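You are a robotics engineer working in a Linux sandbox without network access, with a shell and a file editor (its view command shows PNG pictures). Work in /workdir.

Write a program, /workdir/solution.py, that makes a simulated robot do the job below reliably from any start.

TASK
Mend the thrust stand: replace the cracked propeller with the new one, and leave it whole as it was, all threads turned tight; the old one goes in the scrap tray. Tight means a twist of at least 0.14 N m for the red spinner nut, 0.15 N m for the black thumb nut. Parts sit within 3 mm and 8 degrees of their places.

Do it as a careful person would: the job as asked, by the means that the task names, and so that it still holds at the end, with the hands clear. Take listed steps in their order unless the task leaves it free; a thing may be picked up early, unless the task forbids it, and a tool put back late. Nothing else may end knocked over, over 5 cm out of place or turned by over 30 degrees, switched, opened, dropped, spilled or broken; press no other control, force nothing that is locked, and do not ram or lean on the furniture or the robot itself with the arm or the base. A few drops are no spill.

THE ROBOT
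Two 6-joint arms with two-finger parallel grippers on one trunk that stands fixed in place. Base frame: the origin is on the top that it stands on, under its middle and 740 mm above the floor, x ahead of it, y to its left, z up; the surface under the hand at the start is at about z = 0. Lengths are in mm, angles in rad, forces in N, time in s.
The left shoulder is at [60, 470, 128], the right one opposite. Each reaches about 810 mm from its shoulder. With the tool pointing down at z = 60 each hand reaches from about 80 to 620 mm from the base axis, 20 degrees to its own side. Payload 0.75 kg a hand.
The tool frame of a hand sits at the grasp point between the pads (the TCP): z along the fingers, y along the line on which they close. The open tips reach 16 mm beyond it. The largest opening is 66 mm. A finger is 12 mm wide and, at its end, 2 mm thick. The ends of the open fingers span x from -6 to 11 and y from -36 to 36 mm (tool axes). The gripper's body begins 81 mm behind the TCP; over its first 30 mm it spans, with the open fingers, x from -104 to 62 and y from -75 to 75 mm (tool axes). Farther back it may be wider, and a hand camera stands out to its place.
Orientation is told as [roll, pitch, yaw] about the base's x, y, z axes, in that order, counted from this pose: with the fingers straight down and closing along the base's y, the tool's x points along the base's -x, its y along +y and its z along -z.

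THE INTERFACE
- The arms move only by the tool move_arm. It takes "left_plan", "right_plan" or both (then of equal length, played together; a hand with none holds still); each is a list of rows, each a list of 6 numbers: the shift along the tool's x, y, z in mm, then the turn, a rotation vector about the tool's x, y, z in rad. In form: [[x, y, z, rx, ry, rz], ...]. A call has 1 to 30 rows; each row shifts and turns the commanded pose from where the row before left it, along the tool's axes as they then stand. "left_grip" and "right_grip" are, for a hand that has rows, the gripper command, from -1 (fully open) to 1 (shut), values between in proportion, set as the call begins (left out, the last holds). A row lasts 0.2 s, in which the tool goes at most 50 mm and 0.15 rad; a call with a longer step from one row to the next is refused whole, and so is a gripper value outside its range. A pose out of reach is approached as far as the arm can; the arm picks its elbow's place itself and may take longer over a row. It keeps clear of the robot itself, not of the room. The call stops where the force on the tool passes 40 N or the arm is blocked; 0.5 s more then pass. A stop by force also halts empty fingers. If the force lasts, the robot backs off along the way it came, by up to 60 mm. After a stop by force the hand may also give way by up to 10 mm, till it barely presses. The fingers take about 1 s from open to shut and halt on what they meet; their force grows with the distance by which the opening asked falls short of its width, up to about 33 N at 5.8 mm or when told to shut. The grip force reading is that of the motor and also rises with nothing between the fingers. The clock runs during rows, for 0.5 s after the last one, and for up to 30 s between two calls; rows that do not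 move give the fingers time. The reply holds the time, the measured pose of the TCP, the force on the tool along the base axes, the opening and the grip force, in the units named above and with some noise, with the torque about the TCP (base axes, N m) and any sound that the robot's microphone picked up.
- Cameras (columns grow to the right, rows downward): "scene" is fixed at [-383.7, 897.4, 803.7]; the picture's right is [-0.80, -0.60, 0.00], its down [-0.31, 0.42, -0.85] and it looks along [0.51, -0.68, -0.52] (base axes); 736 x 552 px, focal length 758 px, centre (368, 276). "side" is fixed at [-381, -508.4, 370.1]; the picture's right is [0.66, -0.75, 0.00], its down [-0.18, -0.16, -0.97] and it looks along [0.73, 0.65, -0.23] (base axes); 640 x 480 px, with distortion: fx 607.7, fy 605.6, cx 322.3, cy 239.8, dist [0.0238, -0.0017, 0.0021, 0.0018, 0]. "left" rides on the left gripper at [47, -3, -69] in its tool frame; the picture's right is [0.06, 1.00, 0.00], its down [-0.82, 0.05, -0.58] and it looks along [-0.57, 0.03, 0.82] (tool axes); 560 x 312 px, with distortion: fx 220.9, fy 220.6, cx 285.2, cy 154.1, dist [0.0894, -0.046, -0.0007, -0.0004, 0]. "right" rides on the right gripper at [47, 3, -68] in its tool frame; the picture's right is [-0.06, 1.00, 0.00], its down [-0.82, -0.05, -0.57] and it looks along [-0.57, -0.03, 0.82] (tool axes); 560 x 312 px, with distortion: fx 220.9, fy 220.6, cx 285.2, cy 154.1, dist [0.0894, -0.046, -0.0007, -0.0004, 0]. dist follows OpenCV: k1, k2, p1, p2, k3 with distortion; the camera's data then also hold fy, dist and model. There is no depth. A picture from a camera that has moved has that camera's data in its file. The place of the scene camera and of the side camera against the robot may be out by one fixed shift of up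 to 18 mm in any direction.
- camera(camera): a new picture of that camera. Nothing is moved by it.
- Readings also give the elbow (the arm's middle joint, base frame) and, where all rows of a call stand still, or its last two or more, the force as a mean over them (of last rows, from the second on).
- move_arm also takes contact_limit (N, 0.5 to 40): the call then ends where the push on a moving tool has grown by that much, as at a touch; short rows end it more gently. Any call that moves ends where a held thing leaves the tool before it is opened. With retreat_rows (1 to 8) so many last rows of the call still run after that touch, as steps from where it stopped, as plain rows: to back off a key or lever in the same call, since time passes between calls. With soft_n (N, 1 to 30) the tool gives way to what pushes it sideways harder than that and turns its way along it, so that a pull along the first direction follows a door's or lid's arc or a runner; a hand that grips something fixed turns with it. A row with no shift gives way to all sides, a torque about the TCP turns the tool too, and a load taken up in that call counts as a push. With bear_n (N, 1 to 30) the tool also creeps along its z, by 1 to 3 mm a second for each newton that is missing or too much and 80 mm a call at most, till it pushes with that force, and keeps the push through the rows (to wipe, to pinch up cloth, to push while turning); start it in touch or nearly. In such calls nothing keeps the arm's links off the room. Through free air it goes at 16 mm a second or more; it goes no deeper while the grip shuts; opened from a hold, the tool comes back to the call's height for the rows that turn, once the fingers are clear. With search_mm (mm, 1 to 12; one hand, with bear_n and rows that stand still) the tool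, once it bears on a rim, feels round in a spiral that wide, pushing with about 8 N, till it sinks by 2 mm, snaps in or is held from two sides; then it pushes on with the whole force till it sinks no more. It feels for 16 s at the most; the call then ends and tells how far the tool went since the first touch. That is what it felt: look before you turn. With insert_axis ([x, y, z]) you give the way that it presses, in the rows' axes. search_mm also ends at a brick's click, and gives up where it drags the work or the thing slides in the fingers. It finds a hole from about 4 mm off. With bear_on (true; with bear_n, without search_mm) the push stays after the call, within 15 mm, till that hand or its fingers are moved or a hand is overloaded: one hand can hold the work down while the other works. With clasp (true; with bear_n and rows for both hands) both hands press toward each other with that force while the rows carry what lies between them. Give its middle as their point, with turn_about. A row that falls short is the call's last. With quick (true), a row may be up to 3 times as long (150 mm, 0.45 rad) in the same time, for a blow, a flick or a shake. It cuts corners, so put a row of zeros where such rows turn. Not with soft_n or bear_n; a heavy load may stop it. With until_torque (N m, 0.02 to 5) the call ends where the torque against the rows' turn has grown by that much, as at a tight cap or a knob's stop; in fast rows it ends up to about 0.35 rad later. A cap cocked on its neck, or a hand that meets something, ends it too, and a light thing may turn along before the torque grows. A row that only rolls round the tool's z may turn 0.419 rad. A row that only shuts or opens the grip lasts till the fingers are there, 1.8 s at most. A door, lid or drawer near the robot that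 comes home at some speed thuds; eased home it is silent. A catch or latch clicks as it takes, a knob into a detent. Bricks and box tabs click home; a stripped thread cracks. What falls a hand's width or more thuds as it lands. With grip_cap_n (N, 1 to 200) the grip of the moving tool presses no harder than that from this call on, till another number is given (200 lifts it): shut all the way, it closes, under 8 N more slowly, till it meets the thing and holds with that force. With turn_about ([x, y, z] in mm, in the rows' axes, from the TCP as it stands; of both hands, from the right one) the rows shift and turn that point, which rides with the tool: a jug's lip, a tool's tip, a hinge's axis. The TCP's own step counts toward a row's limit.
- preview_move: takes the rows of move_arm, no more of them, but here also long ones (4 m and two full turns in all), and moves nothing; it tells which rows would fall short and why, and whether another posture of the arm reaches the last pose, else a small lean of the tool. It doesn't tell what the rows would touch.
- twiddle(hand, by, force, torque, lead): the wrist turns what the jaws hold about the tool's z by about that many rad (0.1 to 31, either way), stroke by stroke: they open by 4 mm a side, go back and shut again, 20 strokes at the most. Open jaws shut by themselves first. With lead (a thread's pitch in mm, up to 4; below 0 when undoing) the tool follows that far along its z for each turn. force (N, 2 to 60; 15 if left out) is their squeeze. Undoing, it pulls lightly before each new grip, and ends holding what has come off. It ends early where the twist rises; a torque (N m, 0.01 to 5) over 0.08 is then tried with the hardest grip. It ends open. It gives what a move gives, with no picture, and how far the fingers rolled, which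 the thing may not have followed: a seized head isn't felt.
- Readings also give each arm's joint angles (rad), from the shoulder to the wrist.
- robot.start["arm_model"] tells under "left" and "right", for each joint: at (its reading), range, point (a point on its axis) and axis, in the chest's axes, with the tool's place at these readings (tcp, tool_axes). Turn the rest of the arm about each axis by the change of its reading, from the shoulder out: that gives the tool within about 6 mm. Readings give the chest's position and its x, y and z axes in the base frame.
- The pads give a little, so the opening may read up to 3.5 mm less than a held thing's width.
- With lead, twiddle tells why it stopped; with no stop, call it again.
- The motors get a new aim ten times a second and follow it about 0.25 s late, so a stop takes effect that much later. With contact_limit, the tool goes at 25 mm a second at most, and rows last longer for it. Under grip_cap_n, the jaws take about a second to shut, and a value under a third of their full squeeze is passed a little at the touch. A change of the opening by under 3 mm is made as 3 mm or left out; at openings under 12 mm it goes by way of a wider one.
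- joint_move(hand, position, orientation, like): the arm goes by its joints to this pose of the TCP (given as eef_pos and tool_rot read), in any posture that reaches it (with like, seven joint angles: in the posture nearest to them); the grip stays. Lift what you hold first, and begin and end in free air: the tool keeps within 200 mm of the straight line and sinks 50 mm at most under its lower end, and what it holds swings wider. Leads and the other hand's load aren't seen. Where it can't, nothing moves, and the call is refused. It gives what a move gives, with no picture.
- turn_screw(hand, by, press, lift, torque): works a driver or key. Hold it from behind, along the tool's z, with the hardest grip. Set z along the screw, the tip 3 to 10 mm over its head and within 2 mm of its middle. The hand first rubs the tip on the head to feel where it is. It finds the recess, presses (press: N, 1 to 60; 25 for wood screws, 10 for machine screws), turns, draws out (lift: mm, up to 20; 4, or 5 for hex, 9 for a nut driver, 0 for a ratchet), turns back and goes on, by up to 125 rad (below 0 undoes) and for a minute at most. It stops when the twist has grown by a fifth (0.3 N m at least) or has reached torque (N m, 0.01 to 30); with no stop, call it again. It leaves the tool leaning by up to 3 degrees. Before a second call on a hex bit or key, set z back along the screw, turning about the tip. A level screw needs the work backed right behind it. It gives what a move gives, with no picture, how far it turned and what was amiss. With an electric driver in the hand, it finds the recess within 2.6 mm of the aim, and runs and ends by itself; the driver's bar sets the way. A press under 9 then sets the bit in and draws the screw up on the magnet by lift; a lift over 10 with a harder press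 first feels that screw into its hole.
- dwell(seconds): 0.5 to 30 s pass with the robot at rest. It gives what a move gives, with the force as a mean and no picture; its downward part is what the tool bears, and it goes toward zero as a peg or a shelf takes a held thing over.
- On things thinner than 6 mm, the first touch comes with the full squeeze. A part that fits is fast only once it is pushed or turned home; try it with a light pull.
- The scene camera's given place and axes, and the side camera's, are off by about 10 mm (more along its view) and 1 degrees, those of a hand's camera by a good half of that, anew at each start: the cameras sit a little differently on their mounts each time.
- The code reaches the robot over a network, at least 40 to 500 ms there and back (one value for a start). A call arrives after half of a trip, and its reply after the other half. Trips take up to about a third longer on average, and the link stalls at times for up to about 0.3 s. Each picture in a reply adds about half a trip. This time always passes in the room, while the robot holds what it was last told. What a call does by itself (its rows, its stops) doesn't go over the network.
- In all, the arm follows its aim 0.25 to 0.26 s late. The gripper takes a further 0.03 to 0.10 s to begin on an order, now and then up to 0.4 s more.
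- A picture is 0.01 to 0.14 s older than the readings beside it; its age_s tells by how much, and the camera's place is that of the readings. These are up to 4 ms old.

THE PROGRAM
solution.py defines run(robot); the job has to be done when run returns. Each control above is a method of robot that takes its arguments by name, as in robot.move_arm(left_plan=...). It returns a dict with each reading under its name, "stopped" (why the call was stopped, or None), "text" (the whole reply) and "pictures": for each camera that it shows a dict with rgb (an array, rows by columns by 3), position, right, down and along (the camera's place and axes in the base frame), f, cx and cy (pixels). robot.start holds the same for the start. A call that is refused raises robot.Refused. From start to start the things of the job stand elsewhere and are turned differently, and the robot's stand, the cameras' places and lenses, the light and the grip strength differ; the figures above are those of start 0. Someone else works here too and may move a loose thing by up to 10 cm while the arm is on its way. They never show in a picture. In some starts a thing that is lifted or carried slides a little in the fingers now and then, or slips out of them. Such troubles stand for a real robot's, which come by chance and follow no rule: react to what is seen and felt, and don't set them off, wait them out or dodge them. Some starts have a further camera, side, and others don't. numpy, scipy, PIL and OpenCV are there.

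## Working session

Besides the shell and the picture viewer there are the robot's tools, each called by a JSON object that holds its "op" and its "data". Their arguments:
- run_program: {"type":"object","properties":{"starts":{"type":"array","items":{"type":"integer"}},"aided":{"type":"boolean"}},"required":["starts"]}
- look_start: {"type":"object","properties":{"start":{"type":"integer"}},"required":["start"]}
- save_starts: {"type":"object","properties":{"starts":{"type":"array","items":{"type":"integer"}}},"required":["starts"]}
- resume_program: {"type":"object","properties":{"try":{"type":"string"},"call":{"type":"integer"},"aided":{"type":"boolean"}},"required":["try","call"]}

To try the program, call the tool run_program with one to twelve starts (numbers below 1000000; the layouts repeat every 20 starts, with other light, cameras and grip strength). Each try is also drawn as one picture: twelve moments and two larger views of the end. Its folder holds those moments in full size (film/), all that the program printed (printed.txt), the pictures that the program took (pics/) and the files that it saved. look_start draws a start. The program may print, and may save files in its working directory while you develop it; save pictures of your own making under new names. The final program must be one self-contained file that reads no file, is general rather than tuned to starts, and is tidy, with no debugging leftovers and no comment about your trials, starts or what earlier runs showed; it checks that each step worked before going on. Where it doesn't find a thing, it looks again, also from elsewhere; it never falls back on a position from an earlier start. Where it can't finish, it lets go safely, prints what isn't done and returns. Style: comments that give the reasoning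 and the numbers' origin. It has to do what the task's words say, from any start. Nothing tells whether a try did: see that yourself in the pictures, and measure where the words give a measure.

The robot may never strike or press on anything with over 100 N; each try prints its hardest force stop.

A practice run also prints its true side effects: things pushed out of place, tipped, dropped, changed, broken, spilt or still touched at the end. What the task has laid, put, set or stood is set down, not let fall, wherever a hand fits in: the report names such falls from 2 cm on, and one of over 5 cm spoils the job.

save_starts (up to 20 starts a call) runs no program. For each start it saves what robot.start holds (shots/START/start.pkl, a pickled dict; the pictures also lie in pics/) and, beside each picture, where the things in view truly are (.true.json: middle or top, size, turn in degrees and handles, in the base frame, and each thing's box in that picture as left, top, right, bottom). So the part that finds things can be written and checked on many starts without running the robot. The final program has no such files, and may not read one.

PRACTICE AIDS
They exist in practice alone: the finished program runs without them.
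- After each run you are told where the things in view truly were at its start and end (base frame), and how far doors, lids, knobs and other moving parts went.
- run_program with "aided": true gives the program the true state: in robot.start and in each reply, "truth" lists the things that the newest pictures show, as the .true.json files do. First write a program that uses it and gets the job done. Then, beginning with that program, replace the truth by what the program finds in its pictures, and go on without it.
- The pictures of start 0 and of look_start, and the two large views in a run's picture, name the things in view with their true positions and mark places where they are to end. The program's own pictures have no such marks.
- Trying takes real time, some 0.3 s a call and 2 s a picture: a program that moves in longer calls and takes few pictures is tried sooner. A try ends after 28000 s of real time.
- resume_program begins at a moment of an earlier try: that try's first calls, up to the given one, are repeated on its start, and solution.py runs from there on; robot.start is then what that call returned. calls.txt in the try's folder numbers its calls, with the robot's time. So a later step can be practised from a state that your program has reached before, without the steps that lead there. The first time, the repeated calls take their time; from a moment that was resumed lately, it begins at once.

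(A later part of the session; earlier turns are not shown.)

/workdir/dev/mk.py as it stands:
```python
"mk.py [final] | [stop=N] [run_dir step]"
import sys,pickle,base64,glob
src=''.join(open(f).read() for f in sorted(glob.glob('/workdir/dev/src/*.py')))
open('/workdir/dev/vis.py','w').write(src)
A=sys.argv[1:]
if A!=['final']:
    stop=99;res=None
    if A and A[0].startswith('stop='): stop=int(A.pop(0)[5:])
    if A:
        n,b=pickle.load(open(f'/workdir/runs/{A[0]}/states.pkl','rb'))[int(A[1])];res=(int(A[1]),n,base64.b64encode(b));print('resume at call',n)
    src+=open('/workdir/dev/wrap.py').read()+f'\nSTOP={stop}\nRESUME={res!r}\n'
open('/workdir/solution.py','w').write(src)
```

```bash
cd /workdir/dev; sed -n 331,620p src/e_job.py
```

```text
        if np.any(abs(placed(inv(tray.pose), part.pose[:3, 3])[:2]) > (45, 40)):
            raise Setback("it is not in the tray")

    # Taking hold

    def close_on(self, part):
        """Shut the fingers and see that they have met the part."""
        arm = part.arm
        arm.fingers(0)
        # The pads give by up to 3.5 mm.
        if not -5 < arm.opening - part.kind.width < 3:
            if arm.opening < part.kind.width / 2:  # there is only the bare pin
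                part.mounted = False
            raise Setback("the fingers did not meet it")
        arm.load, arm.hold = part, inv(arm.pose) @ part.pose
        arm.hold[1, 3] = 0  # the fingers centre it
        if not part.kind.period:  # a round part counts as heading the way the tool does
            arm.hold = arm.hold @ upright((0, 0, 0), yaw_of(arm.pose) - yaw_of(part.pose))

    def measure_hold(self, arm, view):
        """See how the load sits in the fingers, if the picture shows it clearly.

        The camera looks down at a slant, so a part that has slid down looks much like
        one that has shifted sideways. Each is fitted by itself, and the sharper fit wins.
        """
        kind, tool = arm.load.kind, view.eye @ inv(arm.mount)

        def fitted(sunk, shift, reaches):
            return fit([view], kind.edges, raised(tool @ arm.hold, -sunk),
                       shift + (.03, .03, .1 if kind.period else 1e-4), reaches, placed(tool, 12 * UP))

        found = max(fitted(0, (2, 2, 1), NEAR), fitted(0, (5, 2, .5), FAR),
                    fitted(0, (.3, .3, 5), NEAR), fitted(7, (.3, .3, 5), NEAR), key=lambda found: found.hits)
        if found.share > .25:
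            arm.hold = inv(tool) @ found.pose

    def grip_pose(self, part, yaw=0.):
        """The tool pose for gripping a part where it is; yaw is for round ones."""
        arm, kind, lean = part.arm, part.kind, 0.
        if kind is GUARD:
            yaw = wrapped(yaw_of(part.pose), np.pi)
        elif kind.period:  # across the blades, with the camera on the shoulder's side
            yaw = wrapped(yaw_of(part.pose), np.pi) - arm.side * np.pi / 2
        if kind is OLD_PROPELLER:  # leaning, the arm on the tray's side reaches the shaft too
            return pointing_down(placed(part.pose, 6.5 * UP), yaw, .42) @ pose((-2, 0, -15))
        return pointing_down(placed(part.pose, kind.grasp * UP), yaw, lean)

    def pick_up(self, part):
        """Take a loose part, looking again on the way down in case it has been moved."""
        arm = part.arm
        view = self.find(part)

        def finger_room(yaw):
            tips = placed(upright(part.pose[:3, 3], yaw), box((-8, 0), (-28, -22, 22, 28), (0,)))
            return view.shows("table", tips).mean() - .15 * abs(yaw)
        yaw = max(np.arange(-2, 3) * np.pi / 4, key=finger_room)
        self.travel(arm, raised(self.grip_pose(part, yaw), 60), part.opening)
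        for height in (32, 14):
            arm.go(raised(self.grip_pose(part, yaw), height), speed=8)
            if not self.confirm(part):
                raise Setback("it is no longer where it was seen")
        arm.go(raised(self.grip_pose(part, yaw), 6), speed=4)
        arm.settle(self.grip_pose(part, yaw))
        self.close_on(part)
        self.lift_clear(part, 20)
        self.measure_hold(arm, arm.look())

    def lift_clear(self, part, by):
        """Lift in short steps, each of which brings the part back over its pin."""
        start = part.arm.pose
        for height in np.linspace(0, by, int(by / 8) + 2)[1:]:
            part.arm.go(raised(start, height), speed=4)
        if (part.arm.pose - start)[2, 3] < by - 7:
            raise Setback("it does not come up")
        part.mounted = False

    def turn_on_shaft(self, propeller, view):
        """How far a propeller on the shaft is turned from the stand's long side."""
        fits = [fit([view], propeller.kind.edges, self.stand @ upright(propeller.seat, yaw),
                    (.3, .3, .3, .01, .01, .1)) for yaw in np.arange(-1.5, 1.6, .15)]
        return wrapped(yaw_of(inv(self.stand) @ max(fits, key=lambda found: found.hits).pose), np.pi)

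    def take_off(self, part):
        """Take a part off its stud or the shaft, unscrewing it if it has a thread."""
        arm = part.arm
        part.pose = self.stand @ pose(part.seat)
        self.travel(arm, raised(self.grip_pose(part), 50), part.opening)
        view = self.look_at_stand(arm)
        if part.kind in (OLD_PROPELLER, NEW_PROPELLER):  # it may have turned on the shaft
            part.pose = part.pose @ upright((0, 0, 0), self.turn_on_shaft(part, view))
        arm.go(raised(self.grip_pose(part), 28), speed=6)
        self.look_at_stand(arm)
        for height in (16, 7):
            arm.go(raised(self.grip_pose(part), height), speed=5)
        if part.torque:
            self.unscrew(part)
        else:
            arm.settle(self.grip_pose(part))
            self.close_on(part)
        self.lift_clear(part, max(part.pin_top + 10 - (arm.pose @ arm.hold)[2, 3], 8))

    # Threads

    def regrip(self, part, above_seat, sense):
        """Open, wind the wrist back for a full stroke in that sense, and grip the nut anew."""
        arm = part.arm
        arm.fingers(part.opening)
        arm.roll(arm.room(-sense))
        part.pose = raised(self.stand @ pose(part.seat), above_seat)
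        arm.settle(self.grip_pose(part, yaw_of(arm.pose)), 1.2)
        self.close_on(part)

    @staticmethod
    def turn_nut(arm, by):
        """Roll the held nut and follow it along its thread; gives that distance."""
        advance = by * PITCH / (2 * np.pi)
        arm.roll(by, advance)
        return advance

    @staticmethod
    def comes_up(arm):
        """Try the held nut with a light pull, which ends as soon as it is felt."""
        start = arm.pose
        for height in (3, 6, 9):
            arm.go(raised(start, height), speed=5, touching=True)
            if arm.held_back(raised(start, height)):
                break
        if (arm.pose - start)[2, 3] > 4:  # a fast nut lets the hand rise by 1.5 mm
            return True
        arm.relax()
        return False

    def unscrew(self, part):
        arm = part.arm
        for stroke in range(MOST_STROKES):
            self.regrip(part, min(stroke * PITCH, THREAD), -1)
            self.turn_nut(arm, arm.room(-1))
            if self.comes_up(arm):
                return
        raise GiveUp(f"the {part.name} does not come undone")

    def screw_on(self, part):
        """Turn a nut that is pressed on its thread until it is tight; False if it does not catch."""
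        arm, twists, strained = part.arm, [], 0
        left = THREAD - self.turn_nut(arm, arm.room(1))  # mm of thread
        if self.comes_up(arm):
            return False
        for _ in range(MOST_STROKES):
            self.regrip(part, max(left, 0), 1)
            while arm.room(1) > .2 and strained < 2:
                # Fingers that turn on far past the seat creep off the nut, so it is met in short turns.
                by = .15 if strained else .4 if left < .8 else 2
                left -= self.turn_nut(arm, min(by, arm.room(1)))
                twists.append(arm.twist)
                friction = min(np.median(twists), .1)  # of the wrist, which shows in the reading
                strained += arm.twist - friction > part.torque + TWIST_NOISE
            if strained == 2:
                if left > 1.5:
                    raise Setback("it jams above its seat")
                return True
        raise GiveUp(f"the {part.name} does not get tight")

    # Putting on

    def put_on(self, part):
        """Bring a held part over its pin and down on its seat, and tighten it if it is a nut."""
        arm = part.arm
        if part.torque and norm(arm.hold[:2, 2]) > .07:  # rolling the wrist would wrench it
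            raise Setback("it sits askew in the fingers")
        seat = self.stand @ pose(part.seat)
        # The stand shows best with the tool at yaw 0, so a propeller goes on crosswise.
        entry = seat @ upright((0, 0, 0), -np.round(yaw_of(inv(arm.hold)) / (np.pi / 2)) * np.pi / 2)
        self.travel(arm, at_height(entry, part.pin_top + 22) @ inv(arm.hold))
        self.look_at_stand(arm)
        for aim in AIMS:
            if self.enter(part, pose(aim) @ entry):
                part.mounted = True
                if self.screw_on(part) if part.torque else self.slide_down(part, entry):
                    break
                part.mounted = False
        else:
            raise Setback("it does not go on")
        self.let_go(part)
        # It spins freely until the spinner nut is on; 0.1 rad are within the 8 degrees allowed.
        if part.kind is NEW_PROPELLER and abs(self.turn_on_shaft(part, self.look_at_stand(arm))) > .1:
            raise Setback("it has turned on the shaft")

    def slide_down(self, part, entry):
        """Lower a part along its pin, turned as the old one was; tells whether it reaches its seat."""
        arm = part.arm
        if part.kind is NEW_PROPELLER:
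            arm.go(raised(entry, 12) @ inv(arm.hold), speed=4, touching=True)
            arm.roll(arm.side * np.pi / 2)
            entry = entry @ upright((0, 0, 0), -arm.side * np.pi / 2)

        def gap_after(*heights):
            for height in heights:
                arm.go(raised(entry, height) @ inv(arm.hold), speed=4, touching=True)
            view = self.look_at_stand(arm, touching=True)
            self.measure_hold(arm, view)  # entering may have turned it in the fingers
            return norm((view.eye @ inv(arm.mount) @ arm.hold - entry)[:3, 3])

        # A guard with one tab caught on top of its stud stays 11 mm up.
        return gap_after(4) < 9 and gap_after(0, -3) < 3.5

    def enter(self, part, entry):
        """Lower a held part's hole over its pin; tells whether it went on."""
        arm = part.arm

        def lower_to(height):
            arm.go(at_height(entry, part.pin_top + height) @ inv(arm.hold), speed=4, touching=height < 4)

        lower_to(14)
        self.measure_hold(arm, self.look_at_stand(arm))
        for height in (9, 5, 1.5, -3):
            lower_to(height)
        if part.kind is SPINNER:  # its thread begins at its foot, so only turning tells
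            return True
        lower_to(-8)
        return (arm.pose @ arm.hold)[2, 3] < part.pin_top - 3

    # The whole

    def move(self, part, deliver):
        """Take a part from wherever it is and deliver it, starting afresh after a setback."""
        for _ in range(ATTEMPTS):
            try:
                self.free_hand(part.arm)
                (self.take_off if part.mounted else self.pick_up)(part)
                return deliver(part)
            except Setback as trouble:
                print(f"{part.name}: {trouble}")
                if isinstance(trouble, Slip):  # what is lost right over its pin is felt for there first
                    part.mounted = norm((part.pose - self.stand @ pose(part.seat))[:2, 3]) < 5
        raise GiveUp(f"the {part.name} failed {ATTEMPTS} times")

    def free_hand(self, arm):
        """Leave a load on its pin or park it, and raise the open hand."""
        part = arm.load
        if part and not part.mounted:
            self.park(part)
        elif arm.pose[2, 3] < self.cruise(arm) - 3:
            arm.fingers(40)
            arm.go(at_height(arm.pose, self.cruise(arm)), speed=12)

    def steps(self):
        off = self.nuts + [self.guard, self.spinner, self.washer]
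        return ([(f"take the {part.name} off", part, self.park) for part in off]
                + [("put the cracked propeller in the scrap tray", self.old, self.scrap)]
                + [(f"put the {part.name} on", part, self.put_on) for part in [self.new] + off[::-1]])

    def withdraw(self):
        """Put down what is still held, and take the hand clear."""
        for _ in range(ATTEMPTS):
            try:
                if self.active:
                    self.free_hand(self.active)
                    self.rest(self.active)
                return
            except (Setback, GiveUp) as trouble:
                print(f"While withdrawing: {trouble}")
        print("Not done: take the hands clear")


def run(robot):
    job, steps = Job(robot), None
    try:
        job.look_round()
        steps = job.steps()
        while steps:
            job.move(*steps[0][1:])
            steps.pop(0)
        print("The propeller is replaced and all three nuts are tight.")
    except (Setback, GiveUp) as trouble:
        print(f"Stopped: {trouble}")
        print("Not done:", "; ".join(step[0] for step in steps) if steps else "the whole job")
    job.withdraw()
```

```bash
cd /workdir/dev; cat wrap.py
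```

```text
# ======================= development hooks =======================
import pickle,time,traceback,base64,io
np.set_printoptions(precision=2,suppress=True,linewidth=200)
OUT=open('dbg.txt','w');LOG=[];KIN=[]
def P(*a): print('[%d %.0f]'%(RB.n,RB.t),*a,file=OUT,flush=True)
def sh(T): return np.r_[T[:3,3],np.degrees(Rotation.from_matrix(T[:3,:3]).as_euler('xyz'))].round(1)
def st(T): return sh(T@FINGERS_DOWN)
class Rb:
    def __init__(s,r,n): s.r=r;s.start=r.start;s.Refused=r.Refused;s.n=n;s.t=0;s.last=r.start;s.truth=None
    def __getattr__(s,k):
        def f(**kw):
            r=getattr(s.r,k)(**kw);s.n+=1;s.t=r.get('t',s.t);s.truth=r.get('truth')
            if s.t>3500: raise KeyboardInterrupt
            if k!='camera':
                s.last=r
                ex=[l for l in r['text'].split('\n') if not l.startswith(('t:','left_','right_','chest','truth')) and 'joints allow' not in l]
                if ex or r['stopped']: P('   !!',ex,r['stopped'])
            return r
        return f
def tru(part):
    key=part.name.replace('left ','').replace('right ','')
    c=[t for t in RB.truth or [] if key in t['name'] and 'centre' in t]
    if not c: return ''
    t=min(c,key=lambda t:norm(np.array(t['centre'][:2])-part.arm.pose[:2,3]))
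    return 'TRUE %s foot %s yaw %s tilt %s'%(t['centre'][:2],t['foot_top_z'][0],t['yaw'],t['tilt'])
def hook(cls,name,after=None,before=None):
    raw=cls.__dict__[name];static=isinstance(raw,staticmethod);f=raw.__func__ if static else raw
    def g(*a,**k):
        if before: before(*a,**k)
        r=f(*a,**k)
        if after: after(r,*a,**k)
        return r
    setattr(cls,name,staticmethod(g) if static else g)
_fit=fit;LAST=[None,None]
def fit(views,edges,guess,*a,**k):
    r=_fit(views,edges,guess,*a,**k);LAST[:]=r,guess;return r
def lf(): return 'hits %.0f share %.2f'%LAST[0][1:]
def h_snap(v,a):
    v.n=RB.n;LOG.append(dict(n=RB.n,h=a.name,view=v,mount=a.mount,gains=a.gains,hold=a.hold if a.load else None,load=a.load and a.load.name,truth=RB.truth))
    for l in LOG[:-20 if RB.n<45 else -2]: pack(l)
def pack(l):
    if 'view' in l:
        v=l.pop('view');l.update(p=dict(v.picture,rgb=cv2.imencode('.png',v.picture['rgb'])[1]),T=v.eye,w=v.opening,read=v.reading)
hook(Arm,'snap',h_snap)
hook(Arm,'calibrate',lambda r,a:P('calib',a.name,step_between(a.told_mount,a.mount)*[1,1,1,57,57,57],lf()))
hook(Arm,'send',lambda r,a,*x,**k:KIN.append((a.name,a.command,a.reading,a.joints,RB.last[a.name+'_contact_force'],RB.last[a.name+'_moment'],a.opening,RB.n)))
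def h_go(r,a,*g,**k):
    e=step_between(g[-1],a.pose);P('      go',a.name[0],st(g[-1]),'e',e[:3].round(1),np.degrees(e[3:]).round(1),'F',RB.last[a.name+'_contact_force'],'w',a.opening,tru(a.load) if a.load else '')
hook(Arm,'go',h_go)
LD=[None];GO=[]
hook(Arm,'lead',lambda r,a,T,J,w:LD.__setitem__(0,(T,J,w)))
hook(Arm,'go',lambda r,a,*g,**k:GO.append((RB.n,a.name,a.joints,LD[0][2],solve(LD[0][1],step_between(LD[0][0],a.reading)),k.get('touching',False),norm(a.to_wrist(a.reading)[:2]),a.load and a.load.name,step_between(LD[0][0],a.reading))))
def h_fix(a,v):
    e=step_between(moved(v.reading,a.error(v.reading)),v.eye@inv(a.mount));P('   fix',a.name,e[:3],np.degrees(e[3:]))
hook(Arm,'add_fix',before=h_fix)
hook(Job,'sight_stand',lambda r,*a:P('sight',sh(r.pose),r[1:]))
hook(Job,'locate_stand',lambda r,j,g:P('stand',sh(j.stand),'guess',g[:2,3]))
hook(Job,'look_at_stand',lambda r,*a,**k:P('   standfit',lf()))
hook(Job,'measure',lambda r,*a,**k:P('   measure',sh(LAST[0].pose),lf()))
hook(Job,'confirm',lambda r,j,t:P('   confirm',t.name,r,tru(t)))
hook(Job,'measure_hold',lambda r,j,a,v:P('   hold',a.load.name,st(a.hold),lf(),'world',sh(inv(j.stand)@v.eye@inv(a.mount)@a.hold),tru(a.load)))
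hook(Job,'find',lambda r,j,t,*a:P('found',t.name,sh(t.pose),tru(t)))
hook(Job,'choose_spot',lambda r,j,t:P('spot',t.name,t.spot[:2,3]))
hook(Job,'close_on',lambda r,j,t:P('   closed',t.name,t.arm.opening,RB.last[t.arm.name+'_gripper_force'],st(t.arm.hold),tru(t)))
hook(Job,'turn_nut',lambda r,a,by:P('   turn %.1f twist %.2f w %.1f'%(by,a.twist,a.opening),st(a.pose),RB.last[a.name+'_contact_force'],tru(a.load)))
hook(Job,'slide_down',lambda r,*a:P('SLIDE',r))
hook(Job,'turn_on_shaft',lambda r,*a:P('   onshaft',r))
hook(Job,'comes_up',lambda r,*a:P('   comes_up',r))
hook(Job,'enter',lambda r,j,t,e,*a:P('ENTER',t.name,r,sh(inv(j.stand)@t.arm.pose@t.arm.hold)))
for nm in('take_off','pick_up','park','put_on','scrap','screw_on'): hook(Job,nm,before=lambda j,t,*a,nm=nm:P('==',nm,t.name))
_print=print
def print(*a,**k):
    if not k: P('PRINT',*a)
    _print(*a,**k)
KINDS=dict(NUT=NUT,SPINNER=SPINNER,WASHER=WASHER,GUARD=GUARD,NEW=NEW_PROPELLER,OLD=OLD_PROPELLER,TRAY=TRAY,Job=Job,Arm=Arm,Thing=Thing)
class Pk(pickle.Pickler):
    def persistent_id(s,o):
        if o is RB: return 'robot'
        for k,v in KINDS.items():
            if o is v: return k
class Un(pickle.Unpickler):
    def persistent_load(s,k): return RB if k=='robot' else KINDS[k]
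STATES={};STEP=[0]
def h_move(j,part,deliver):
    b=io.BytesIO();Pk(b).dump(j);STATES[STEP[0]]=(RB.n,b.getvalue());P('######## step',STEP[0],part.name);STEP[0]+=1
    if STEP[0]>STOP: raise KeyboardInterrupt
hook(Job,'move',before=h_move)
DROPS=False;DR={}
def h_drop(r,a,*g,**k):
    part=a.load
    if not DROPS or not part or part.mounted or k.get('touching') or DR.get('step')==STEP[0]: return
    rng=DR.setdefault('rng',np.random.default_rng(int(RB.start['pictures']['left']['rgb'].sum())));pin=DR.setdefault('pin',rng.random()<.5)
    j=DR['job'];T=a.pose@a.hold;p=placed(inv(j.stand),T[:3,3]);over=norm(p[:2]-part.seat[:2])<5
    if (over and pin and p[2]<part.pin_top+30 and rng.random()<.2) or (not over and not pin and 8<p[2]<75 and rng.random()<.6):
        DR['step']=STEP[0];P('DROP',part.name,p)
        a.send([a.command]*3,part.kind.width+8)
        try: a.send([a.command]*6,0)
        finally: a.snap();P('LANDED',tru(part))
hook(Arm,'go',h_drop)
hook(Job,'move',before=lambda j,*a:DR.__setitem__('job',j))
_run=run
def run(robot):
    global RB
    RB=Rb(robot,RESUME[1] if RESUME else 0);t0=time.time()
    try:
        if RESUME:
            job=Un(io.BytesIO(base64.b64decode(RESUME[2]))).load();STEP[0]=RESUME[0]
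            Job.__init__=lambda s,r:s.__dict__.update(job.__dict__);Job.look_round=lambda s:None
            steps=Job.steps;Job.steps=lambda s:steps(s)[RESUME[0]:]
        _run(RB)
    except KeyboardInterrupt: pass
    except Exception: print(traceback.format_exc()[-900:])
    finally:
        for l in LOG: pack(l)
        pickle.dump(LOG,open('log.pkl','wb'));pickle.dump(KIN,open('kin.pkl','wb'));pickle.dump(GO,open('go.pkl','wb'));pickle.dump(STATES,open('states.pkl','wb'));_print('end',RB.n,RB.t,'real',round(time.time()-t0))
```

```bash
cd /workdir/dev; python mk.py final; cd ..; for s in 101 104 106 114; do echo "=== $s"; grep -E "DROP|LANDED|PRINT|####|!!" runs/024_start$s/dbg.txt | cut -c1-220; done
```

```text
=== 101
[45 75] ######## step 0 right thumb nut
[123 233] ######## step 1 left thumb nut
[199 390] ######## step 2 guard
[227 438] ######## step 3 spinner nut
[287 566] DROP spinner nut [ -1.18  -0.58 101.82]
[290 571] LANDED TRUE [315.0, -100.0] foot 76.0 yaw 113.0 tilt 0
[290 571] PRINT spinner nut: it slipped out of the fingers
[304 597]    !! ['stopped in row 9 (right hand): the held thing left the tool; the commanded pose is now the measured one'] stopped in row 9 (right hand): the held thing left the tool; the commanded pose is now the measu
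[304 597] PRINT spinner nut: it slipped out of the fingers
[322 626] PRINT Stopped: the spinner nut is not to be found
[322 626] PRINT Not done: take the spinner nut off; take the washer off; put the cracked propeller in the scrap tray; put the new propeller on; put the washer on; put the spinner nut on; put the guard on; put the left th
=== 104
[45 55] ######## step 0 right thumb nut
[119 179] ######## step 1 left thumb nut
[195 308] ######## step 2 guard
[225 347] ######## step 3 spinner nut
[301 472] ######## step 4 washer
[329 504] ######## step 5 cracked propeller
[360 546] ######## step 6 new propeller
[379 575] DROP new propeller [ 1.93 -2.64 91.08]
[382 579] LANDED TRUE [341.0, -97.0] foot 0.0 yaw 123.0 tilt 171
[382 579] PRINT new propeller: it slipped out of the fingers
[396 600]    !! ['stops so far: 1, the hardest at 45 N', 'stopped in row 9 (right hand): the force on the tool passed its limit at 45 N (the readings are from after the stop); the commanded pose is now the measured one']
[396 600] PRINT new propeller: stopped in row 9 (right hand): the force on the tool passed its limit at 45 N (the readings are from after the stop); the commanded pose is now the measured one
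[397 602]    !! ['stops so far: 1, the hardest at 45 N'] None
[398 604]    !! ['stops so far: 1, the hardest at 45 N'] None
[399 605]    !! ['stops so far: 1, the hardest at 45 N'] None
[401 609]    !! ['stops so far: 1, the hardest at 45 N'] None
[403 610]    !! ['stops so far: 1, the hardest at 45 N'] None
[404 612]    !! ['stops so far: 1, the hardest at 45 N'] None
[405 613]    !! ['stops so far: 1, the hardest at 45 N'] None
[406 614]    !! ['stops so far: 1, the hardest at 45 N'] None
[406 614] PRINT new propeller: the fingers did not meet it
[407 615]    !! ['stops so far: 1, the hardest at 45 N'] None
[408 617]    !! ['stops so far: 1, the hardest at 45 N'] None
[409 624]    !! ['stops so far: 1, the hardest at 45 N'] None
[410 625]    !! ['stops so far: 1, the hardest at 45 N'] None
[412 626]    !! ['stops so far: 1, the hardest at 45 N'] None
[413 632]    !! ['stops so far: 1, the hardest at 45 N'] None
[414 633]    !! ['stops so far: 1, the hardest at 45 N'] None
[416 635]    !! ['stops so far: 1, the hardest at 45 N'] None
[418 636]    !! ['stops so far: 1, the hardest at 45 N'] None
[419 638]    !! ['stops so far: 1, the hardest at 45 N'] None
[420 639]    !! ['stops so far: 1, the hardest at 45 N'] None
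[421 640]    !! ['stops so far: 1, the hardest at 45 N'] None
[422 642]    !! ['stops so far: 1, the hardest at 45 N'] None
[423 643]    !! ['stops so far: 1, the hardest at 45 N'] None
[424 644]    !! ['stops so far: 1, the hardest at 45 N'] None
[425 646]    !! ['stops so far: 1, the hardest at 45 N'] None
[425 646] PRINT new propeller: it does not come up
[426 648]    !! ['stops so far: 1, the hardest at 45 N'] None
[427 650]    !! ['stops so far: 1, the hardest at 45 N'] None
[429 652]    !! ['stops so far: 1, the hardest at 45 N'] None
[431 653]    !! ['stops so far: 1, the hardest at 45 N'] None
[432 655]    !! ['stops so far: 1, the hardest at 45 N'] None
[433 656]    !! ['stops so far: 1, the hardest at 45 N'] None
[434 657]    !! ['stops so far: 1, the hardest at 45 N'] None
[435 658]    !! ['stops so far: 1, the hardest at 45 N'] None
[436 659]    !! ['stops so far: 1, the hardest at 45 N'] None
[437 660]    !! ['stops so far: 1, the hardest at 45 N'] None
[438 661]    !! ['stops so far: 1, the hardest at 45 N'] None
[439 663]    !! ['stops so far: 1, the hardest at 45 N'] None
[441 664]    !! ['stops so far: 1, the hardest at 45 N'] None
[442 668]    !! ['stops so far: 1, the hardest at 45 N'] None
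[444 673]    !! ['stops so far: 1, the hardest at 45 N'] None
[445 675]    !! ['stops so far: 1, the hardest at 45 N'] None
[447 676]    !! ['stops so far: 1, the hardest at 45 N'] None
[449 678]    !! ['stops so far: 1, the hardest at 45 N'] None
[450 679]    !! ['stops so far: 1, the hardest at 45 N'] None
[451 681]    !! ['stops so far: 1, the hardest at 45 N'] None
[452 682]    !! ['stops so far: 1, the hardest at 45 N'] None
[453 683]    !! ['stops so far: 1, the hardest at 45 N'] None
[454 684]    !! ['stops so far: 1, the hardest at 45 N'] None
[456 686]    !! ['stops so far: 1, the hardest at 45 N'] None
[457 691]    !! ['stops so far: 1, the hardest at 45 N'] None
[459 692]    !! ['stops so far: 1, the hardest at 45 N'] None
[461 693]    !! ['stops so far: 1, the hardest at 45 N'] None
[462 694]    !! ['stops so far: 1, the hardest at 45 N'] None
[463 695]    !! ['stops so far: 1, the hardest at 45 N'] None
[464 697]    !! ['stops so far: 1, the hardest at 45 N'] None
[465 698]    !! ['stops so far: 1, the hardest at 45 N'] None
[466 700]    !! ['stops so far: 1, the hardest at 45 N'] None
[468 701]    !! ['stops so far: 1, the hardest at 45 N'] None
[469 702]    !! ['stops so far: 1, the hardest at 45 N'] None
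[470 703]    !! ['stops so far: 1, the hardest at 45 N'] None
[471 704]    !! ['stops so far: 1, the hardest at 45 N'] None
[472 706]    !! ['stops so far: 1, the hardest at 45 N'] None
[473 707]    !! ['stops so far: 1, the hardest at 45 N'] None
[474 708]    !! ['stops so far: 1, the hardest at 45 N'] None
[475 710]    !! ['stops so far: 1, the hardest at 45 N'] None
[477 711]    !! ['stops so far: 1, the hardest at 45 N'] None
[478 712]    !! ['stops so far: 1, the hardest at 45 N'] None
[480 713]    !! ['stops so far: 1, the hardest at 45 N'] None
[481 714]    !! ['stops so far: 1, the hardest at 45 N'] None
[482 716]    !! ['stops so far: 1, the hardest at 45 N'] None
[483 716] ######## step 7 washer
[484 718]    !! ['stops so far: 1, the hardest at 45 N'] None
[485 719]    !! ['stops so far: 1, the hardest at 45 N'] None
[486 724]    !! ['stops so far: 1, the hardest at 45 N'] None
[488 725]    !! ['stops so far: 1, the hardest at 45 N'] None
[489 727]    !! ['stops so far: 1, the hardest at 45 N'] None
[491 728]    !! ['stops so far: 1, the hardest at 45 N'] None
[493 730]    !! ['stops so far: 1, the hardest at 45 N'] None
[494 731]    !! ['stops so far: 1, the hardest at 45 N'] None
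[495 732]    !! ['stops so far: 1, the hardest at 45 N'] None
[496 733]    !! ['stops so far: 1, the hardest at 45 N'] None
[497 734]    !! ['stops so far: 1, the hardest at 45 N'] None
[498 736]    !! ['stops so far: 1, the hardest at 45 N'] None
[499 737]    !! ['stops so far: 1, the hardest at 45 N'] None
[501 739]    !! ['stops so far: 1, the hardest at 45 N'] None
[502 741]    !! ['stops so far: 1, the hardest at 45 N'] None
[504 742]    !! ['stops so far: 1, the hardest at 45 N'] None
[504 742] DROP washer [-0.06  0.05 88.91]
[505 744]    !! ['stops so far: 1, the hardest at 45 N'] None
[506 746]    !! ['stops so far: 1, the hardest at 45 N'] None
[507 746] LANDED TRUE [315.0, 0.0] foot 60.0 yaw -88.0 tilt 0
[507 746] PRINT washer: it slipped out of the fingers
[508 748]    !! ['stops so far: 1, the hardest at 45 N'] None
[509 749]    !! ['stops so far: 1, the hardest at 45 N'] None
[510 750]    !! ['stops so far: 1, the hardest at 45 N'] None
[512 752]    !! ['stops so far: 1, the hardest at 45 N'] None
[514 753]    !! ['stops so far: 1, the hardest at 45 N'] None
[515 754]    !! ['stops so far: 1, the hardest at 45 N'] None
[516 756]    !! ['stops so far: 1, the hardest at 45 N'] None
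[517 756]    !! ['stops so far: 1, the hardest at 45 N'] None
[518 758]    !! ['stops so far: 1, the hardest at 45 N'] None
[519 759]    !! ['stops so far: 1, the hardest at 45 N'] None
[520 760]    !! ['stops so far: 1, the hardest at 45 N'] None
[521 762]    !! ['stops so far: 1, the hardest at 45 N'] None
[522 763]    !! ['stops so far: 1, the hardest at 45 N'] None
[523 764]    !! ['stops so far: 1, the hardest at 45 N'] None
[524 765]    !! ['stops so far: 1, the hardest at 45 N'] None
[526 766]    !! ['stops so far: 1, the hardest at 45 N'] None
[528 768]    !! ['stops so far: 1, the hardest at 45 N'] None
[529 769]    !! ['stops so far: 1, the hardest at 45 N'] None
[530 770]    !! ['stops so far: 1, the hardest at 45 N'] None
[531 771]    !! ['stops so far: 1, the hardest at 45 N'] None
[532 772]    !! ['stops so far: 1, the hardest at 45 N'] None
[533 773]    !! ['stops so far: 1, the hardest at 45 N'] None
[535 774]    !! ['stops so far: 1, the hardest at 45 N'] None
[536 775]    !! ['stops so far: 1, the hardest at 45 N'] None
[538 776]    !! ['stops so far: 1, the hardest at 45 N'] None
[539 778]    !! ['stops so far: 1, the hardest at 45 N'] None
[540 779]    !! ['stops so far: 1, the hardest at 45 N'] None
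[540 779] ######## step 8 spinner nut
[541 781]    !! ['stops so far: 1, the hardest at 45 N'] None
[542 782]    !! ['stops so far: 1, the hardest at 45 N'] None
[543 784]    !! ['stops so far: 1, the hardest at 45 N'] None
[545 786]    !! ['stops so far: 1, the hardest at 45 N'] None
[546 787]    !! ['stops so far: 1, the hardest at 45 N'] None
[548 789]    !! ['stops so far: 1, the hardest at 45 N'] None
[550 790]    !! ['stops so far: 1, the hardest at 45 N'] None
[551 792]    !! ['stops so far: 1, the hardest at 45 N'] None
[552 793]    !! ['stops so far: 1, the hardest at 45 N'] None
[553 794]    !! ['stops so far: 1, the hardest at 45 N'] None
[554 796]    !! ['stops so far: 1, the hardest at 45 N'] None
[555 797]    !! ['stops so far: 1, the hardest at 45 N'] None
[557 799]    !! ['stops so far: 1, the hardest at 45 N'] None
[558 801]    !! ['stops so far: 1, the hardest at 45 N'] None
[560 802]    !! ['stops so far: 1, the hardest at 45 N'] None
[562 804]    !! ['stops so far: 1, the hardest at 45 N'] None
[563 805]    !! ['stops so far: 1, the hardest at 45 N'] None
[564 806]    !! ['stops so far: 1, the hardest at 45 N'] None
[565 807]    !! ['stops so far: 1, the hardest at 45 N'] None
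[566 809]    !! ['stops so far: 1, the hardest at 45 N'] None
[567 810]    !! ['stops so far: 1, the hardest at 45 N'] None
[568 811]    !! ['stops so far: 1, the hardest at 45 N'] None
[569 812]    !! ['stops so far: 1, the hardest at 45 N'] None
[570 816]    !! ['stops so far: 1, the hardest at 45 N'] None
[571 817]    !! ['stops so far: 1, the hardest at 45 N'] None
[572 818]    !! ['stops so far: 1, the hardest at 45 N'] None
[573 819]    !! ['stops so far: 1, the hardest at 45 N'] None
[574 821]    !! ['stops so far: 1, the hardest at 45 N'] None
[575 822]    !! ['stops so far: 1, the hardest at 45 N'] None
[576 824]    !! ['stops so far: 1, the hardest at 45 N'] None
[577 826]    !! ['stops so far: 1, the hardest at 45 N'] None
[578 827]    !! ['stops so far: 1, the hardest at 45 N'] None
[579 831]    !! ['stops so far: 1, the hardest at 45 N'] None
[580 832]    !! ['stops so far: 1, the hardest at 45 N'] None
[581 834]    !! ['stops so far: 1, the hardest at 45 N'] None
[582 836]    !! ['stops so far: 1, the hardest at 45 N'] None
[583 837]    !! ['stops so far: 1, the hardest at 45 N'] None
[584 839]    !! ['stops so far: 1, the hardest at 45 N'] None
[585 841]    !! ['stops so far: 1, the hardest at 45 N'] None
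[586 845]    !! ['stops so far: 1, the hardest at 45 N'] None
[587 846]    !! ['stops so far: 1, the hardest at 45 N'] None
[588 848]    !! ['stops so far: 1, the hardest at 45 N'] None
[589 850]    !! ['stops so far: 1, the hardest at 45 N'] None
[590 851]    !! ['stops so far: 1, the hardest at 45 N'] None
[591 853]    !! ['stops so far: 1, the hardest at 45 N'] None
[592 857]    !! ['stops so far: 1, the hardest at 45 N'] None
[593 858]    !! ['stops so far: 1, the hardest at 45 N'] None
[594 859]    !! ['stops so far: 1, the hardest at 45 N'] None
[595 861]    !! ['stops so far: 1, the hardest at 45 N'] None
[596 863]    !! ['stops so far: 1, the hardest at 45 N'] None
[597 865]    !! ['stops so far: 1, the hardest at 45 N'] None
[598 866]    !! ['stops so far: 1, the hardest at 45 N'] None
[599 870]    !! ['stops so far: 1, the hardest at 45 N'] None
[600 871]    !! ['stops so far: 1, the hardest at 45 N'] None
[601 872]    !! ['stops so far: 1, the hardest at 45 N'] None
[602 873]    !! ['stops so far: 1, the hardest at 45 N'] None
[603 875]    !! ['stops so far: 1, the hardest at 45 N'] None
[604 876]    !! ['stops so far: 1, the hardest at 45 N'] None
[605 878]    !! ['stops so far: 1, the hardest at 45 N'] None
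[606 880]    !! ['stops so far: 1, the hardest at 45 N'] None
[607 882]    !! ['stops so far: 1, the hardest at 45 N'] None
[608 885]    !! ['stops so far: 1, the hardest at 45 N'] None
[609 886]    !! ['stops so far: 1, the hardest at 45 N'] None
[610 887]    !! ['stops so far: 1, the hardest at 45 N'] None
[611 889]    !! ['stops so far: 1, the hardest at 45 N'] None
[612 891]    !! ['stops so far: 1, the hardest at 45 N'] None
[613 892]    !! ['stops so far: 1, the hardest at 45 N'] None
[614 893]    !! ['stops so far: 1, the hardest at 45 N'] None
[615 894]    !! ['stops so far: 1, the hardest at 45 N'] None
[616 895]    !! ['stops so far: 1, the hardest at 45 N'] None
[617 896]    !! ['stops so far: 1, the hardest at 45 N'] None
[618 897]    !! ['stops so far: 1, the hardest at 45 N'] None
[619 898]    !! ['stops so far: 1, the hardest at 45 N'] None
[620 899]    !! ['stops so far: 1, the hardest at 45 N'] None
[621 900]    !! ['stops so far: 1, the hardest at 45 N'] None
[622 901]    !! ['stops so far: 1, the hardest at 45 N'] None
[623 902]    !! ['stops so far: 1, the hardest at 45 N'] None
[624 906]    !! ['stops so far: 1, the hardest at 45 N'] None
[625 907]    !! ['stops so far: 1, the hardest at 45 N'] None
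[626 908]    !! ['stops so far: 1, the hardest at 45 N'] None
[627 909]    !! ['stops so far: 1, the hardest at 45 N'] None
[628 910]    !! ['stops so far: 1, the hardest at 45 N'] None
[629 912]    !! ['stops so far: 1, the hardest at 45 N'] None
[630 913]    !! ['stops so far: 1, the hardest at 45 N'] None
[630 913] ######## step 9 guard
[631 915]    !! ['stops so far: 1, the hardest at 45 N'] None
[632 916]    !! ['stops so far: 1, the hardest at 45 N'] None
[633 918]    !! ['stops so far: 1, the hardest at 45 N'] None
[634 921]    !! ['stops so far: 1, the hardest at 45 N'] None
[636 924]    !! ['stops so far: 1, the hardest at 45 N'] None
[637 926]    !! ['stops so far: 1, the hardest at 45 N'] None
[639 927]    !! ['stops so far: 1, the hardest at 45 N'] None
[641 929]    !! ['stops so far: 1, the hardest at 45 N'] None
[642 930]    !! ['stops so far: 1, the hardest at 45 N'] None
[643 931]    !! ['stops so far: 1, the hardest at 45 N'] None
[644 932]    !! ['stops so far: 1, the hardest at 45 N'] None
[645 933]    !! ['stops so far: 1, the hardest at 45 N'] None
[646 934]    !! ['stops so far: 1, the hardest at 45 N'] None
[647 936]    !! ['stops so far: 1, the hardest at 45 N'] None
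[648 937]    !! ['stops so far: 1, the hardest at 45 N'] None
[650 938]    !! ['stops so far: 1, the hardest at 45 N'] None
[651 943]    !! ['stops so far: 1, the hardest at 45 N'] None
[653 944]    !! ['stops so far: 1, the hardest at 45 N'] None
[655 946]    !! ['stops so far: 1, the hardest at 45 N'] None
[656 947]    !! ['stops so far: 1, the hardest at 45 N'] None
[657 948]    !! ['stops so far: 1, the hardest at 45 N'] None
[658 949]    !! ['stops so far: 1, the hardest at 45 N'] None
[659 950]    !! ['stops so far: 1, the hardest at 45 N'] None
[660 951]    !! ['stops so far: 1, the hardest at 45 N'] None
[662 953]    !! ['stops so far: 1, the hardest at 45 N'] None
[663 954]    !! ['stops so far: 1, the hardest at 45 N'] None
[665 955]    !! ['stops so far: 1, the hardest at 45 N'] None
[666 957]    !! ['stops so far: 1, the hardest at 45 N'] None
[667 958]    !! ['stops so far: 1, the hardest at 45 N'] None
[667 958] ######## step 10 left thumb nut
[668 962]    !! ['stops so far: 1, the hardest at 45 N'] None
[669 965]    !! ['stops so far: 1, the hardest at 45 N'] None
[671 967]    !! ['stops so far: 1, the hardest at 45 N'] None
[672 968]    !! ['stops so far: 1, the hardest at 45 N'] None
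[674 970]    !! ['stops so far: 1, the hardest at 45 N'] None
[676 971]    !! ['stops so far: 1, the hardest at 45 N'] None
[677 972]    !! ['stops so far: 1, the hardest at 45 N'] None
[678 974]    !! ['stops so far: 1, the hardest at 45 N'] None
[679 975]    !! ['stops so far: 1, the hardest at 45 N'] None
[680 976]    !! ['stops so far: 1, the hardest at 45 N'] None
[681 977]    !! ['stops so far: 1, the hardest at 45 N'] None
[683 979]    !! ['stops so far: 1, the hardest at 45 N'] None
[684 982]    !! ['stops so far: 1, the hardest at 45 N'] None
[686 983]    !! ['stops so far: 1, the hardest at 45 N'] None
[688 985]    !! ['stops so far: 1, the hardest at 45 N'] None
[689 986]    !! ['stops so far: 1, the hardest at 45 N'] None
[690 987]    !! ['stops so far: 1, the hardest at 45 N'] None
[691 988]    !! ['stops so far: 1, the hardest at 45 N'] None
[692 989]    !! ['stops so far: 1, the hardest at 45 N'] None
[693 992]    !! ['stops so far: 1, the hardest at 45 N'] None
[694 993]    !! ['stops so far: 1, the hardest at 45 N'] None
[695 994]    !! ['stops so far: 1, the hardest at 45 N'] None
[696 995]    !! ['stops so far: 1, the hardest at 45 N'] None
[697 999]    !! ['stops so far: 1, the hardest at 45 N'] None
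[698 1000]    !! ['stops so far: 1, the hardest at 45 N'] None
[699 1002]    !! ['stops so far: 1, the hardest at 45 N'] None
[700 1004]    !! ['stops so far: 1, the hardest at 45 N'] None
[701 1006]    !! ['stops so far: 1, the hardest at 45 N'] None
[702 1007]    !! ['stops so far: 1, the hardest at 45 N'] None
[703 1011]    !! ['stops so far: 1, the hardest at 45 N'] None
[704 1013]    !! ['stops so far: 1, the hardest at 45 N'] None
[705 1014]    !! ['stops so far: 1, the hardest at 45 N'] None
[706 1016]    !! ['stops so far: 1, the hardest at 45 N'] None
[707 1018]    !! ['stops so far: 1, the hardest at 45 N'] None
[708 1019]    !! ['stops so far: 1, the hardest at 45 N'] None
[709 1023]    !! ['stops so far: 1, the hardest at 45 N'] None
[710 1024]    !! ['stops so far: 1, the hardest at 45 N'] None
[711 1026]    !! ['stops so far: 1, the hardest at 45 N'] None
[712 1028]    !! ['stops so far: 1, the hardest at 45 N'] None
[713 1030]    !! ['stops so far: 1, the hardest at 45 N'] None
[714 1031]    !! ['stops so far: 1, the hardest at 45 N'] None
[715 1035]    !! ['stops so far: 1, the hardest at 45 N'] None
[716 1036]    !! ['stops so far: 1, the hardest at 45 N'] None
[717 1038]    !! ['stops so far: 1, the hardest at 45 N'] None
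[718 1040]    !! ['stops so far: 1, the hardest at 45 N'] None
[719 1042]    !! ['stops so far: 1, the hardest at 45 N'] None
[720 1043]    !! ['stops so far: 1, the hardest at 45 N'] None
[721 1047]    !! ['stops so far: 1, the hardest at 45 N'] None
[722 1048]    !! ['stops so far: 1, the hardest at 45 N'] None
[723 1049]    !! ['stops so far: 1, the hardest at 45 N'] None
[724 1050]    !! ['stops so far: 1, the hardest at 45 N'] None
[725 1051]    !! ['stops so far: 1, the hardest at 45 N'] None
[726 1053]    !! ['stops so far: 1, the hardest at 45 N'] None
[727 1055]    !! ['stops so far: 1, the hardest at 45 N'] None
[728 1057]    !! ['stops so far: 1, the hardest at 45 N'] None
[729 1058]    !! ['stops so far: 1, the hardest at 45 N'] None
[730 1062]    !! ['stops so far: 1, the hardest at 45 N'] None
[731 1063]    !! ['stops so far: 1, the hardest at 45 N'] None
[732 1064]    !! ['stops so far: 1, the hardest at 45 N'] None
[733 1065]    !! ['stops so far: 1, the hardest at 45 N'] None
[734 1066]    !! ['stops so far: 1, the hardest at 45 N'] None
[735 1068]    !! ['stops so far: 1, the hardest at 45 N'] None
[736 1069]    !! ['stops so far: 1, the hardest at 45 N'] None
[737 1070]    !! ['stops so far: 1, the hardest at 45 N'] None
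[738 1071]    !! ['stops so far: 1, the hardest at 45 N'] None
[739 1072]    !! ['stops so far: 1, the hardest at 45 N'] None
[740 1072]    !! ['stops so far: 1, the hardest at 45 N'] None
[741 1074]    !! ['stops so far: 1, the hardest at 45 N'] None
[742 1074]    !! ['stops so far: 1, the hardest at 45 N'] None
[743 1076]    !! ['stops so far: 1, the hardest at 45 N'] None
[744 1076]    !! ['stops so far: 1, the hardest at 45 N'] None
[745 1077]    !! ['stops so far: 1, the hardest at 45 N'] None
[746 1078]    !! ['stops so far: 1, the hardest at 45 N'] None
[747 1080]    !! ['stops so far: 1, the hardest at 45 N'] None
[748 1081]    !! ['stops so far: 1, the hardest at 45 N'] None
[748 1081] ######## step 11 right thumb nut
[749 1082]    !! ['stops so far: 1, the hardest at 45 N'] None
[750 1089]    !! ['stops so far: 1, the hardest at 45 N'] None
[751 1090]    !! ['stops so far: 1, the hardest at 45 N'] None
[752 1093]    !! ['stops so far: 1, the hardest at 45 N'] None
[754 1094]    !! ['stops so far: 1, the hardest at 45 N'] None
[755 1096]    !! ['stops so far: 1, the hardest at 45 N'] None
[757 1097]    !! ['stops so far: 1, the hardest at 45 N'] None
[759 1098]    !! ['stops so far: 1, the hardest at 45 N'] None
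[760 1100]    !! ['stops so far: 1, the hardest at 45 N'] None
[761 1101]    !! ['stops so far: 1, the hardest at 45 N'] None
[762 1102]    !! ['stops so far: 1, the hardest at 45 N'] None
[763 1104]    !! ['stops so far: 1, the hardest at 45 N'] None
[764 1105]    !! ['stops so far: 1, the hardest at 45 N'] None
[766 1107]    !! ['stops so far: 1, the hardest at 45 N'] None
[767 1109]    !! ['stops so far: 1, the hardest at 45 N'] None
[767 1109] DROP right thumb nut [  -0.89 -112.2   111.33]
[768 1110]    !! ['stops so far: 1, the hardest at 45 N'] None
[769 1113]    !! ['stops so far: 1, the hardest at 45 N'] None
[770 1113] LANDED TRUE [315.0, -112.0] foot 80.0 yaw -113.0 tilt 0
[770 1113] PRINT right thumb nut: it slipped out of the fingers
[771 1114]    !! ['stops so far: 1, the hardest at 45 N'] None
[772 1115]    !! ['stops so far: 1, the hardest at 45 N'] None
[773 1116]    !! ['stops so far: 1, the hardest at 45 N'] None
[775 1118]    !! ['stops so far: 1, the hardest at 45 N'] None
[777 1120]    !! ['stops so far: 1, the hardest at 45 N'] None
[778 1121]    !! ['stops so far: 1, the hardest at 45 N'] None
[779 1122]    !! ['stops so far: 1, the hardest at 45 N'] None
[780 1124]    !! ['stops so far: 1, the hardest at 45 N'] None
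[781 1125]    !! ['stops so far: 1, the hardest at 45 N'] None
[782 1126]    !! ['stops so far: 1, the hardest at 45 N'] None
[783 1128]    !! ['stops so far: 1, the hardest at 45 N'] None
[784 1131]    !! ['stops so far: 1, the hardest at 45 N', 'stopped in row 9 (right hand): the held thing left the tool; the commanded pose is now the measured one'] stopped in row 9 (right hand): the held thing left the 
[784 1131] PRINT right thumb nut: it slipped out of the fingers
[785 1133]    !! ['stops so far: 1, the hardest at 45 N'] None
[786 1135]    !! ['stops so far: 1, the hardest at 45 N'] None
[787 1138]    !! ['stops so far: 1, the hardest at 45 N'] None
[789 1139]    !! ['stops so far: 1, the hardest at 45 N'] None
[790 1141]    !! ['stops so far: 1, the hardest at 45 N'] None
[792 1143]    !! ['stops so far: 1, the hardest at 45 N'] None
[794 1146]    !! ['stops so far: 1, the hardest at 45 N'] None
[796 1149]    !! ['stops so far: 1, the hardest at 45 N'] None
[798 1150]    !! ['stops so far: 1, the hardest at 45 N'] None
[800 1152]    !! ['stops so far: 1, the hardest at 45 N'] None
[802 1154]    !! ['stops so far: 1, the hardest at 45 N'] None
[803 1154] PRINT Stopped: the right thumb nut is not to be found
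[803 1154] PRINT Not done: put the right thumb nut on
[804 1157]    !! ['stops so far: 1, the hardest at 45 N'] None
=== 106
[45 62] ######## step 0 right thumb nut
[116 194] ######## step 1 left thumb nut
[190 331] ######## step 2 guard
[219 372] ######## step 3 spinner nut
[295 509] ######## step 4 washer
[323 546] ######## step 5 cracked propeller
[357 593] ######## step 6 new propeller
[375 627] DROP new propeller [ 1.78 -1.01 95.98]
[378 631] LANDED TRUE [344.0, -118.0] foot -5.0 yaw -169.0 tilt 164
[378 631] PRINT new propeller: it slipped out of the fingers
[388 648] PRINT new propeller: the fingers did not meet it
[562 904] PRINT new propeller: it does not go on
[615 979] ######## step 7 washer
[635 1008] DROP washer [ 1.47  0.64 92.88]
[638 1012] LANDED TRUE [440.0, -138.0] foot 0.0 yaw -51.0 tilt 0
[638 1012] PRINT washer: it slipped out of the fingers
[648 1025] PRINT washer: the fingers did not meet it
[694 1083] ######## step 8 spinner nut
[717 1112] DROP spinner nut [ 0.06 -0.5  82.26]
[720 1116] LANDED TRUE [265.0, -100.0] foot 76.0 yaw -113.0 tilt 0
[787 1232] ######## step 9 guard
[822 1278] ######## step 10 left thumb nut
[844 1308] DROP left thumb nut [  0.66 112.65  90.64]
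[847 1312] LANDED TRUE [265.0, 12.0] foot 80.0 yaw -3.0 tilt 0
[919 1433] ######## step 11 right thumb nut
[1008 1581] PRINT The propeller is replaced and all three nuts are tight.
=== 114
[45 64] ######## step 0 right thumb nut
[109 186] DROP right thumb nut [ -99.15 -148.23    8.55]
[112 190] LANDED TRUE [215.0, -247.0] foot 0.0 yaw -100.0 tilt 0
[117 196] ######## step 1 left thumb nut
[186 327] DROP left thumb nut [-102.15  149.07   17.27]
[189 330] LANDED TRUE [213.0, 52.0] foot 0.0 yaw 2.0 tilt 0
[189 330] PRINT left thumb nut: it slipped out of the fingers
[219 368] ######## step 2 guard
[237 398] DROP guard [-241.27 -115.3    29.68]
[240 402] LANDED TRUE [66.0, -215.0] foot -1.0 yaw -90.0 tilt 0
[240 402] PRINT guard: it slipped out of the fingers
[271 441] ######## step 3 spinner nut
[338 565] DROP spinner nut [-125.19  -20.9    16.37]
[341 569] LANDED TRUE [190.0, -119.0] foot 0.0 yaw -111.0 tilt 0
[341 569] PRINT spinner nut: it slipped out of the fingers
[371 606] ######## step 4 washer
[393 636] DROP washer [-94.08 -83.24   9.09]
[396 639] LANDED TRUE [220.0, -179.0] foot 0.0 yaw -90.0 tilt 0
[396 639] PRINT washer: it slipped out of the fingers
[426 676] ######## step 5 cracked propeller
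[445 707] DROP cracked propeller [-103.31  318.64   74.26]
[448 711] LANDED TRUE [187.0, 216.0] foot 4.0 yaw -95.0 tilt 0
[448 711] PRINT cracked propeller: it slipped out of the fingers
[461 735] PRINT cracked propeller: the fingers did not meet it
[473 758] PRINT cracked propeller: the fingers did not meet it
[506 807] ######## step 6 new propeller
[519 830] DROP new propeller [  -0.39 -275.15   25.71]
[522 834] LANDED TRUE [315.0, -375.0] foot 19.0 yaw -63.0 tilt 0
[682 1050] PRINT new propeller: it does not go on
[730 1120] ######## step 7 washer
[744 1141] DROP washer [-95.05 -87.11  12.88]
[747 1145] LANDED TRUE [221.0, -187.0] foot 0.0 yaw -88.0 tilt 0
[747 1145] PRINT washer: it slipped out of the fingers
[781 1187] ######## step 8 spinner nut
[797 1207] DROP spinner nut [-124.53  -20.52   11.62]
[800 1211] LANDED TRUE [188.0, -114.0] foot 0.0 yaw -104.0 tilt 0
[800 1211] PRINT spinner nut: it slipped out of the fingers
[887 1354] ######## step 9 guard
[902 1379] DROP guard [-243.69 -117.1     9.99]
[905 1383] LANDED TRUE [67.0, -213.0] foot -1.0 yaw -90.0 tilt 0
[906 1384]    !! ['stopped in row 3 (right hand): the held thing left the tool; the commanded pose is now the measured one'] stopped in row 3 (right hand): the held thing left the tool; the commanded pose is now the meas
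[906 1384] PRINT guard: it slipped out of the fingers
[940 1428] ######## step 10 left thumb nut
[953 1448] DROP left thumb nut [-102.96  153.     12.48]
[956 1452] LANDED TRUE [213.0, 51.0] foot 0.0 yaw 3.0 tilt 0
[956 1452] PRINT left thumb nut: it slipped out of the fingers
[1044 1593] ######## step 11 right thumb nut
[1059 1615] DROP right thumb nut [-100.58 -149.1    13.45]
[1062 1619] LANDED TRUE [216.0, -250.0] foot 0.0 yaw -111.0 tilt 0
[1062 1619] PRINT right thumb nut: it slipped out of the fingers
[1150 1764] PRINT The propeller is replaced and all three nuts are tight.
```

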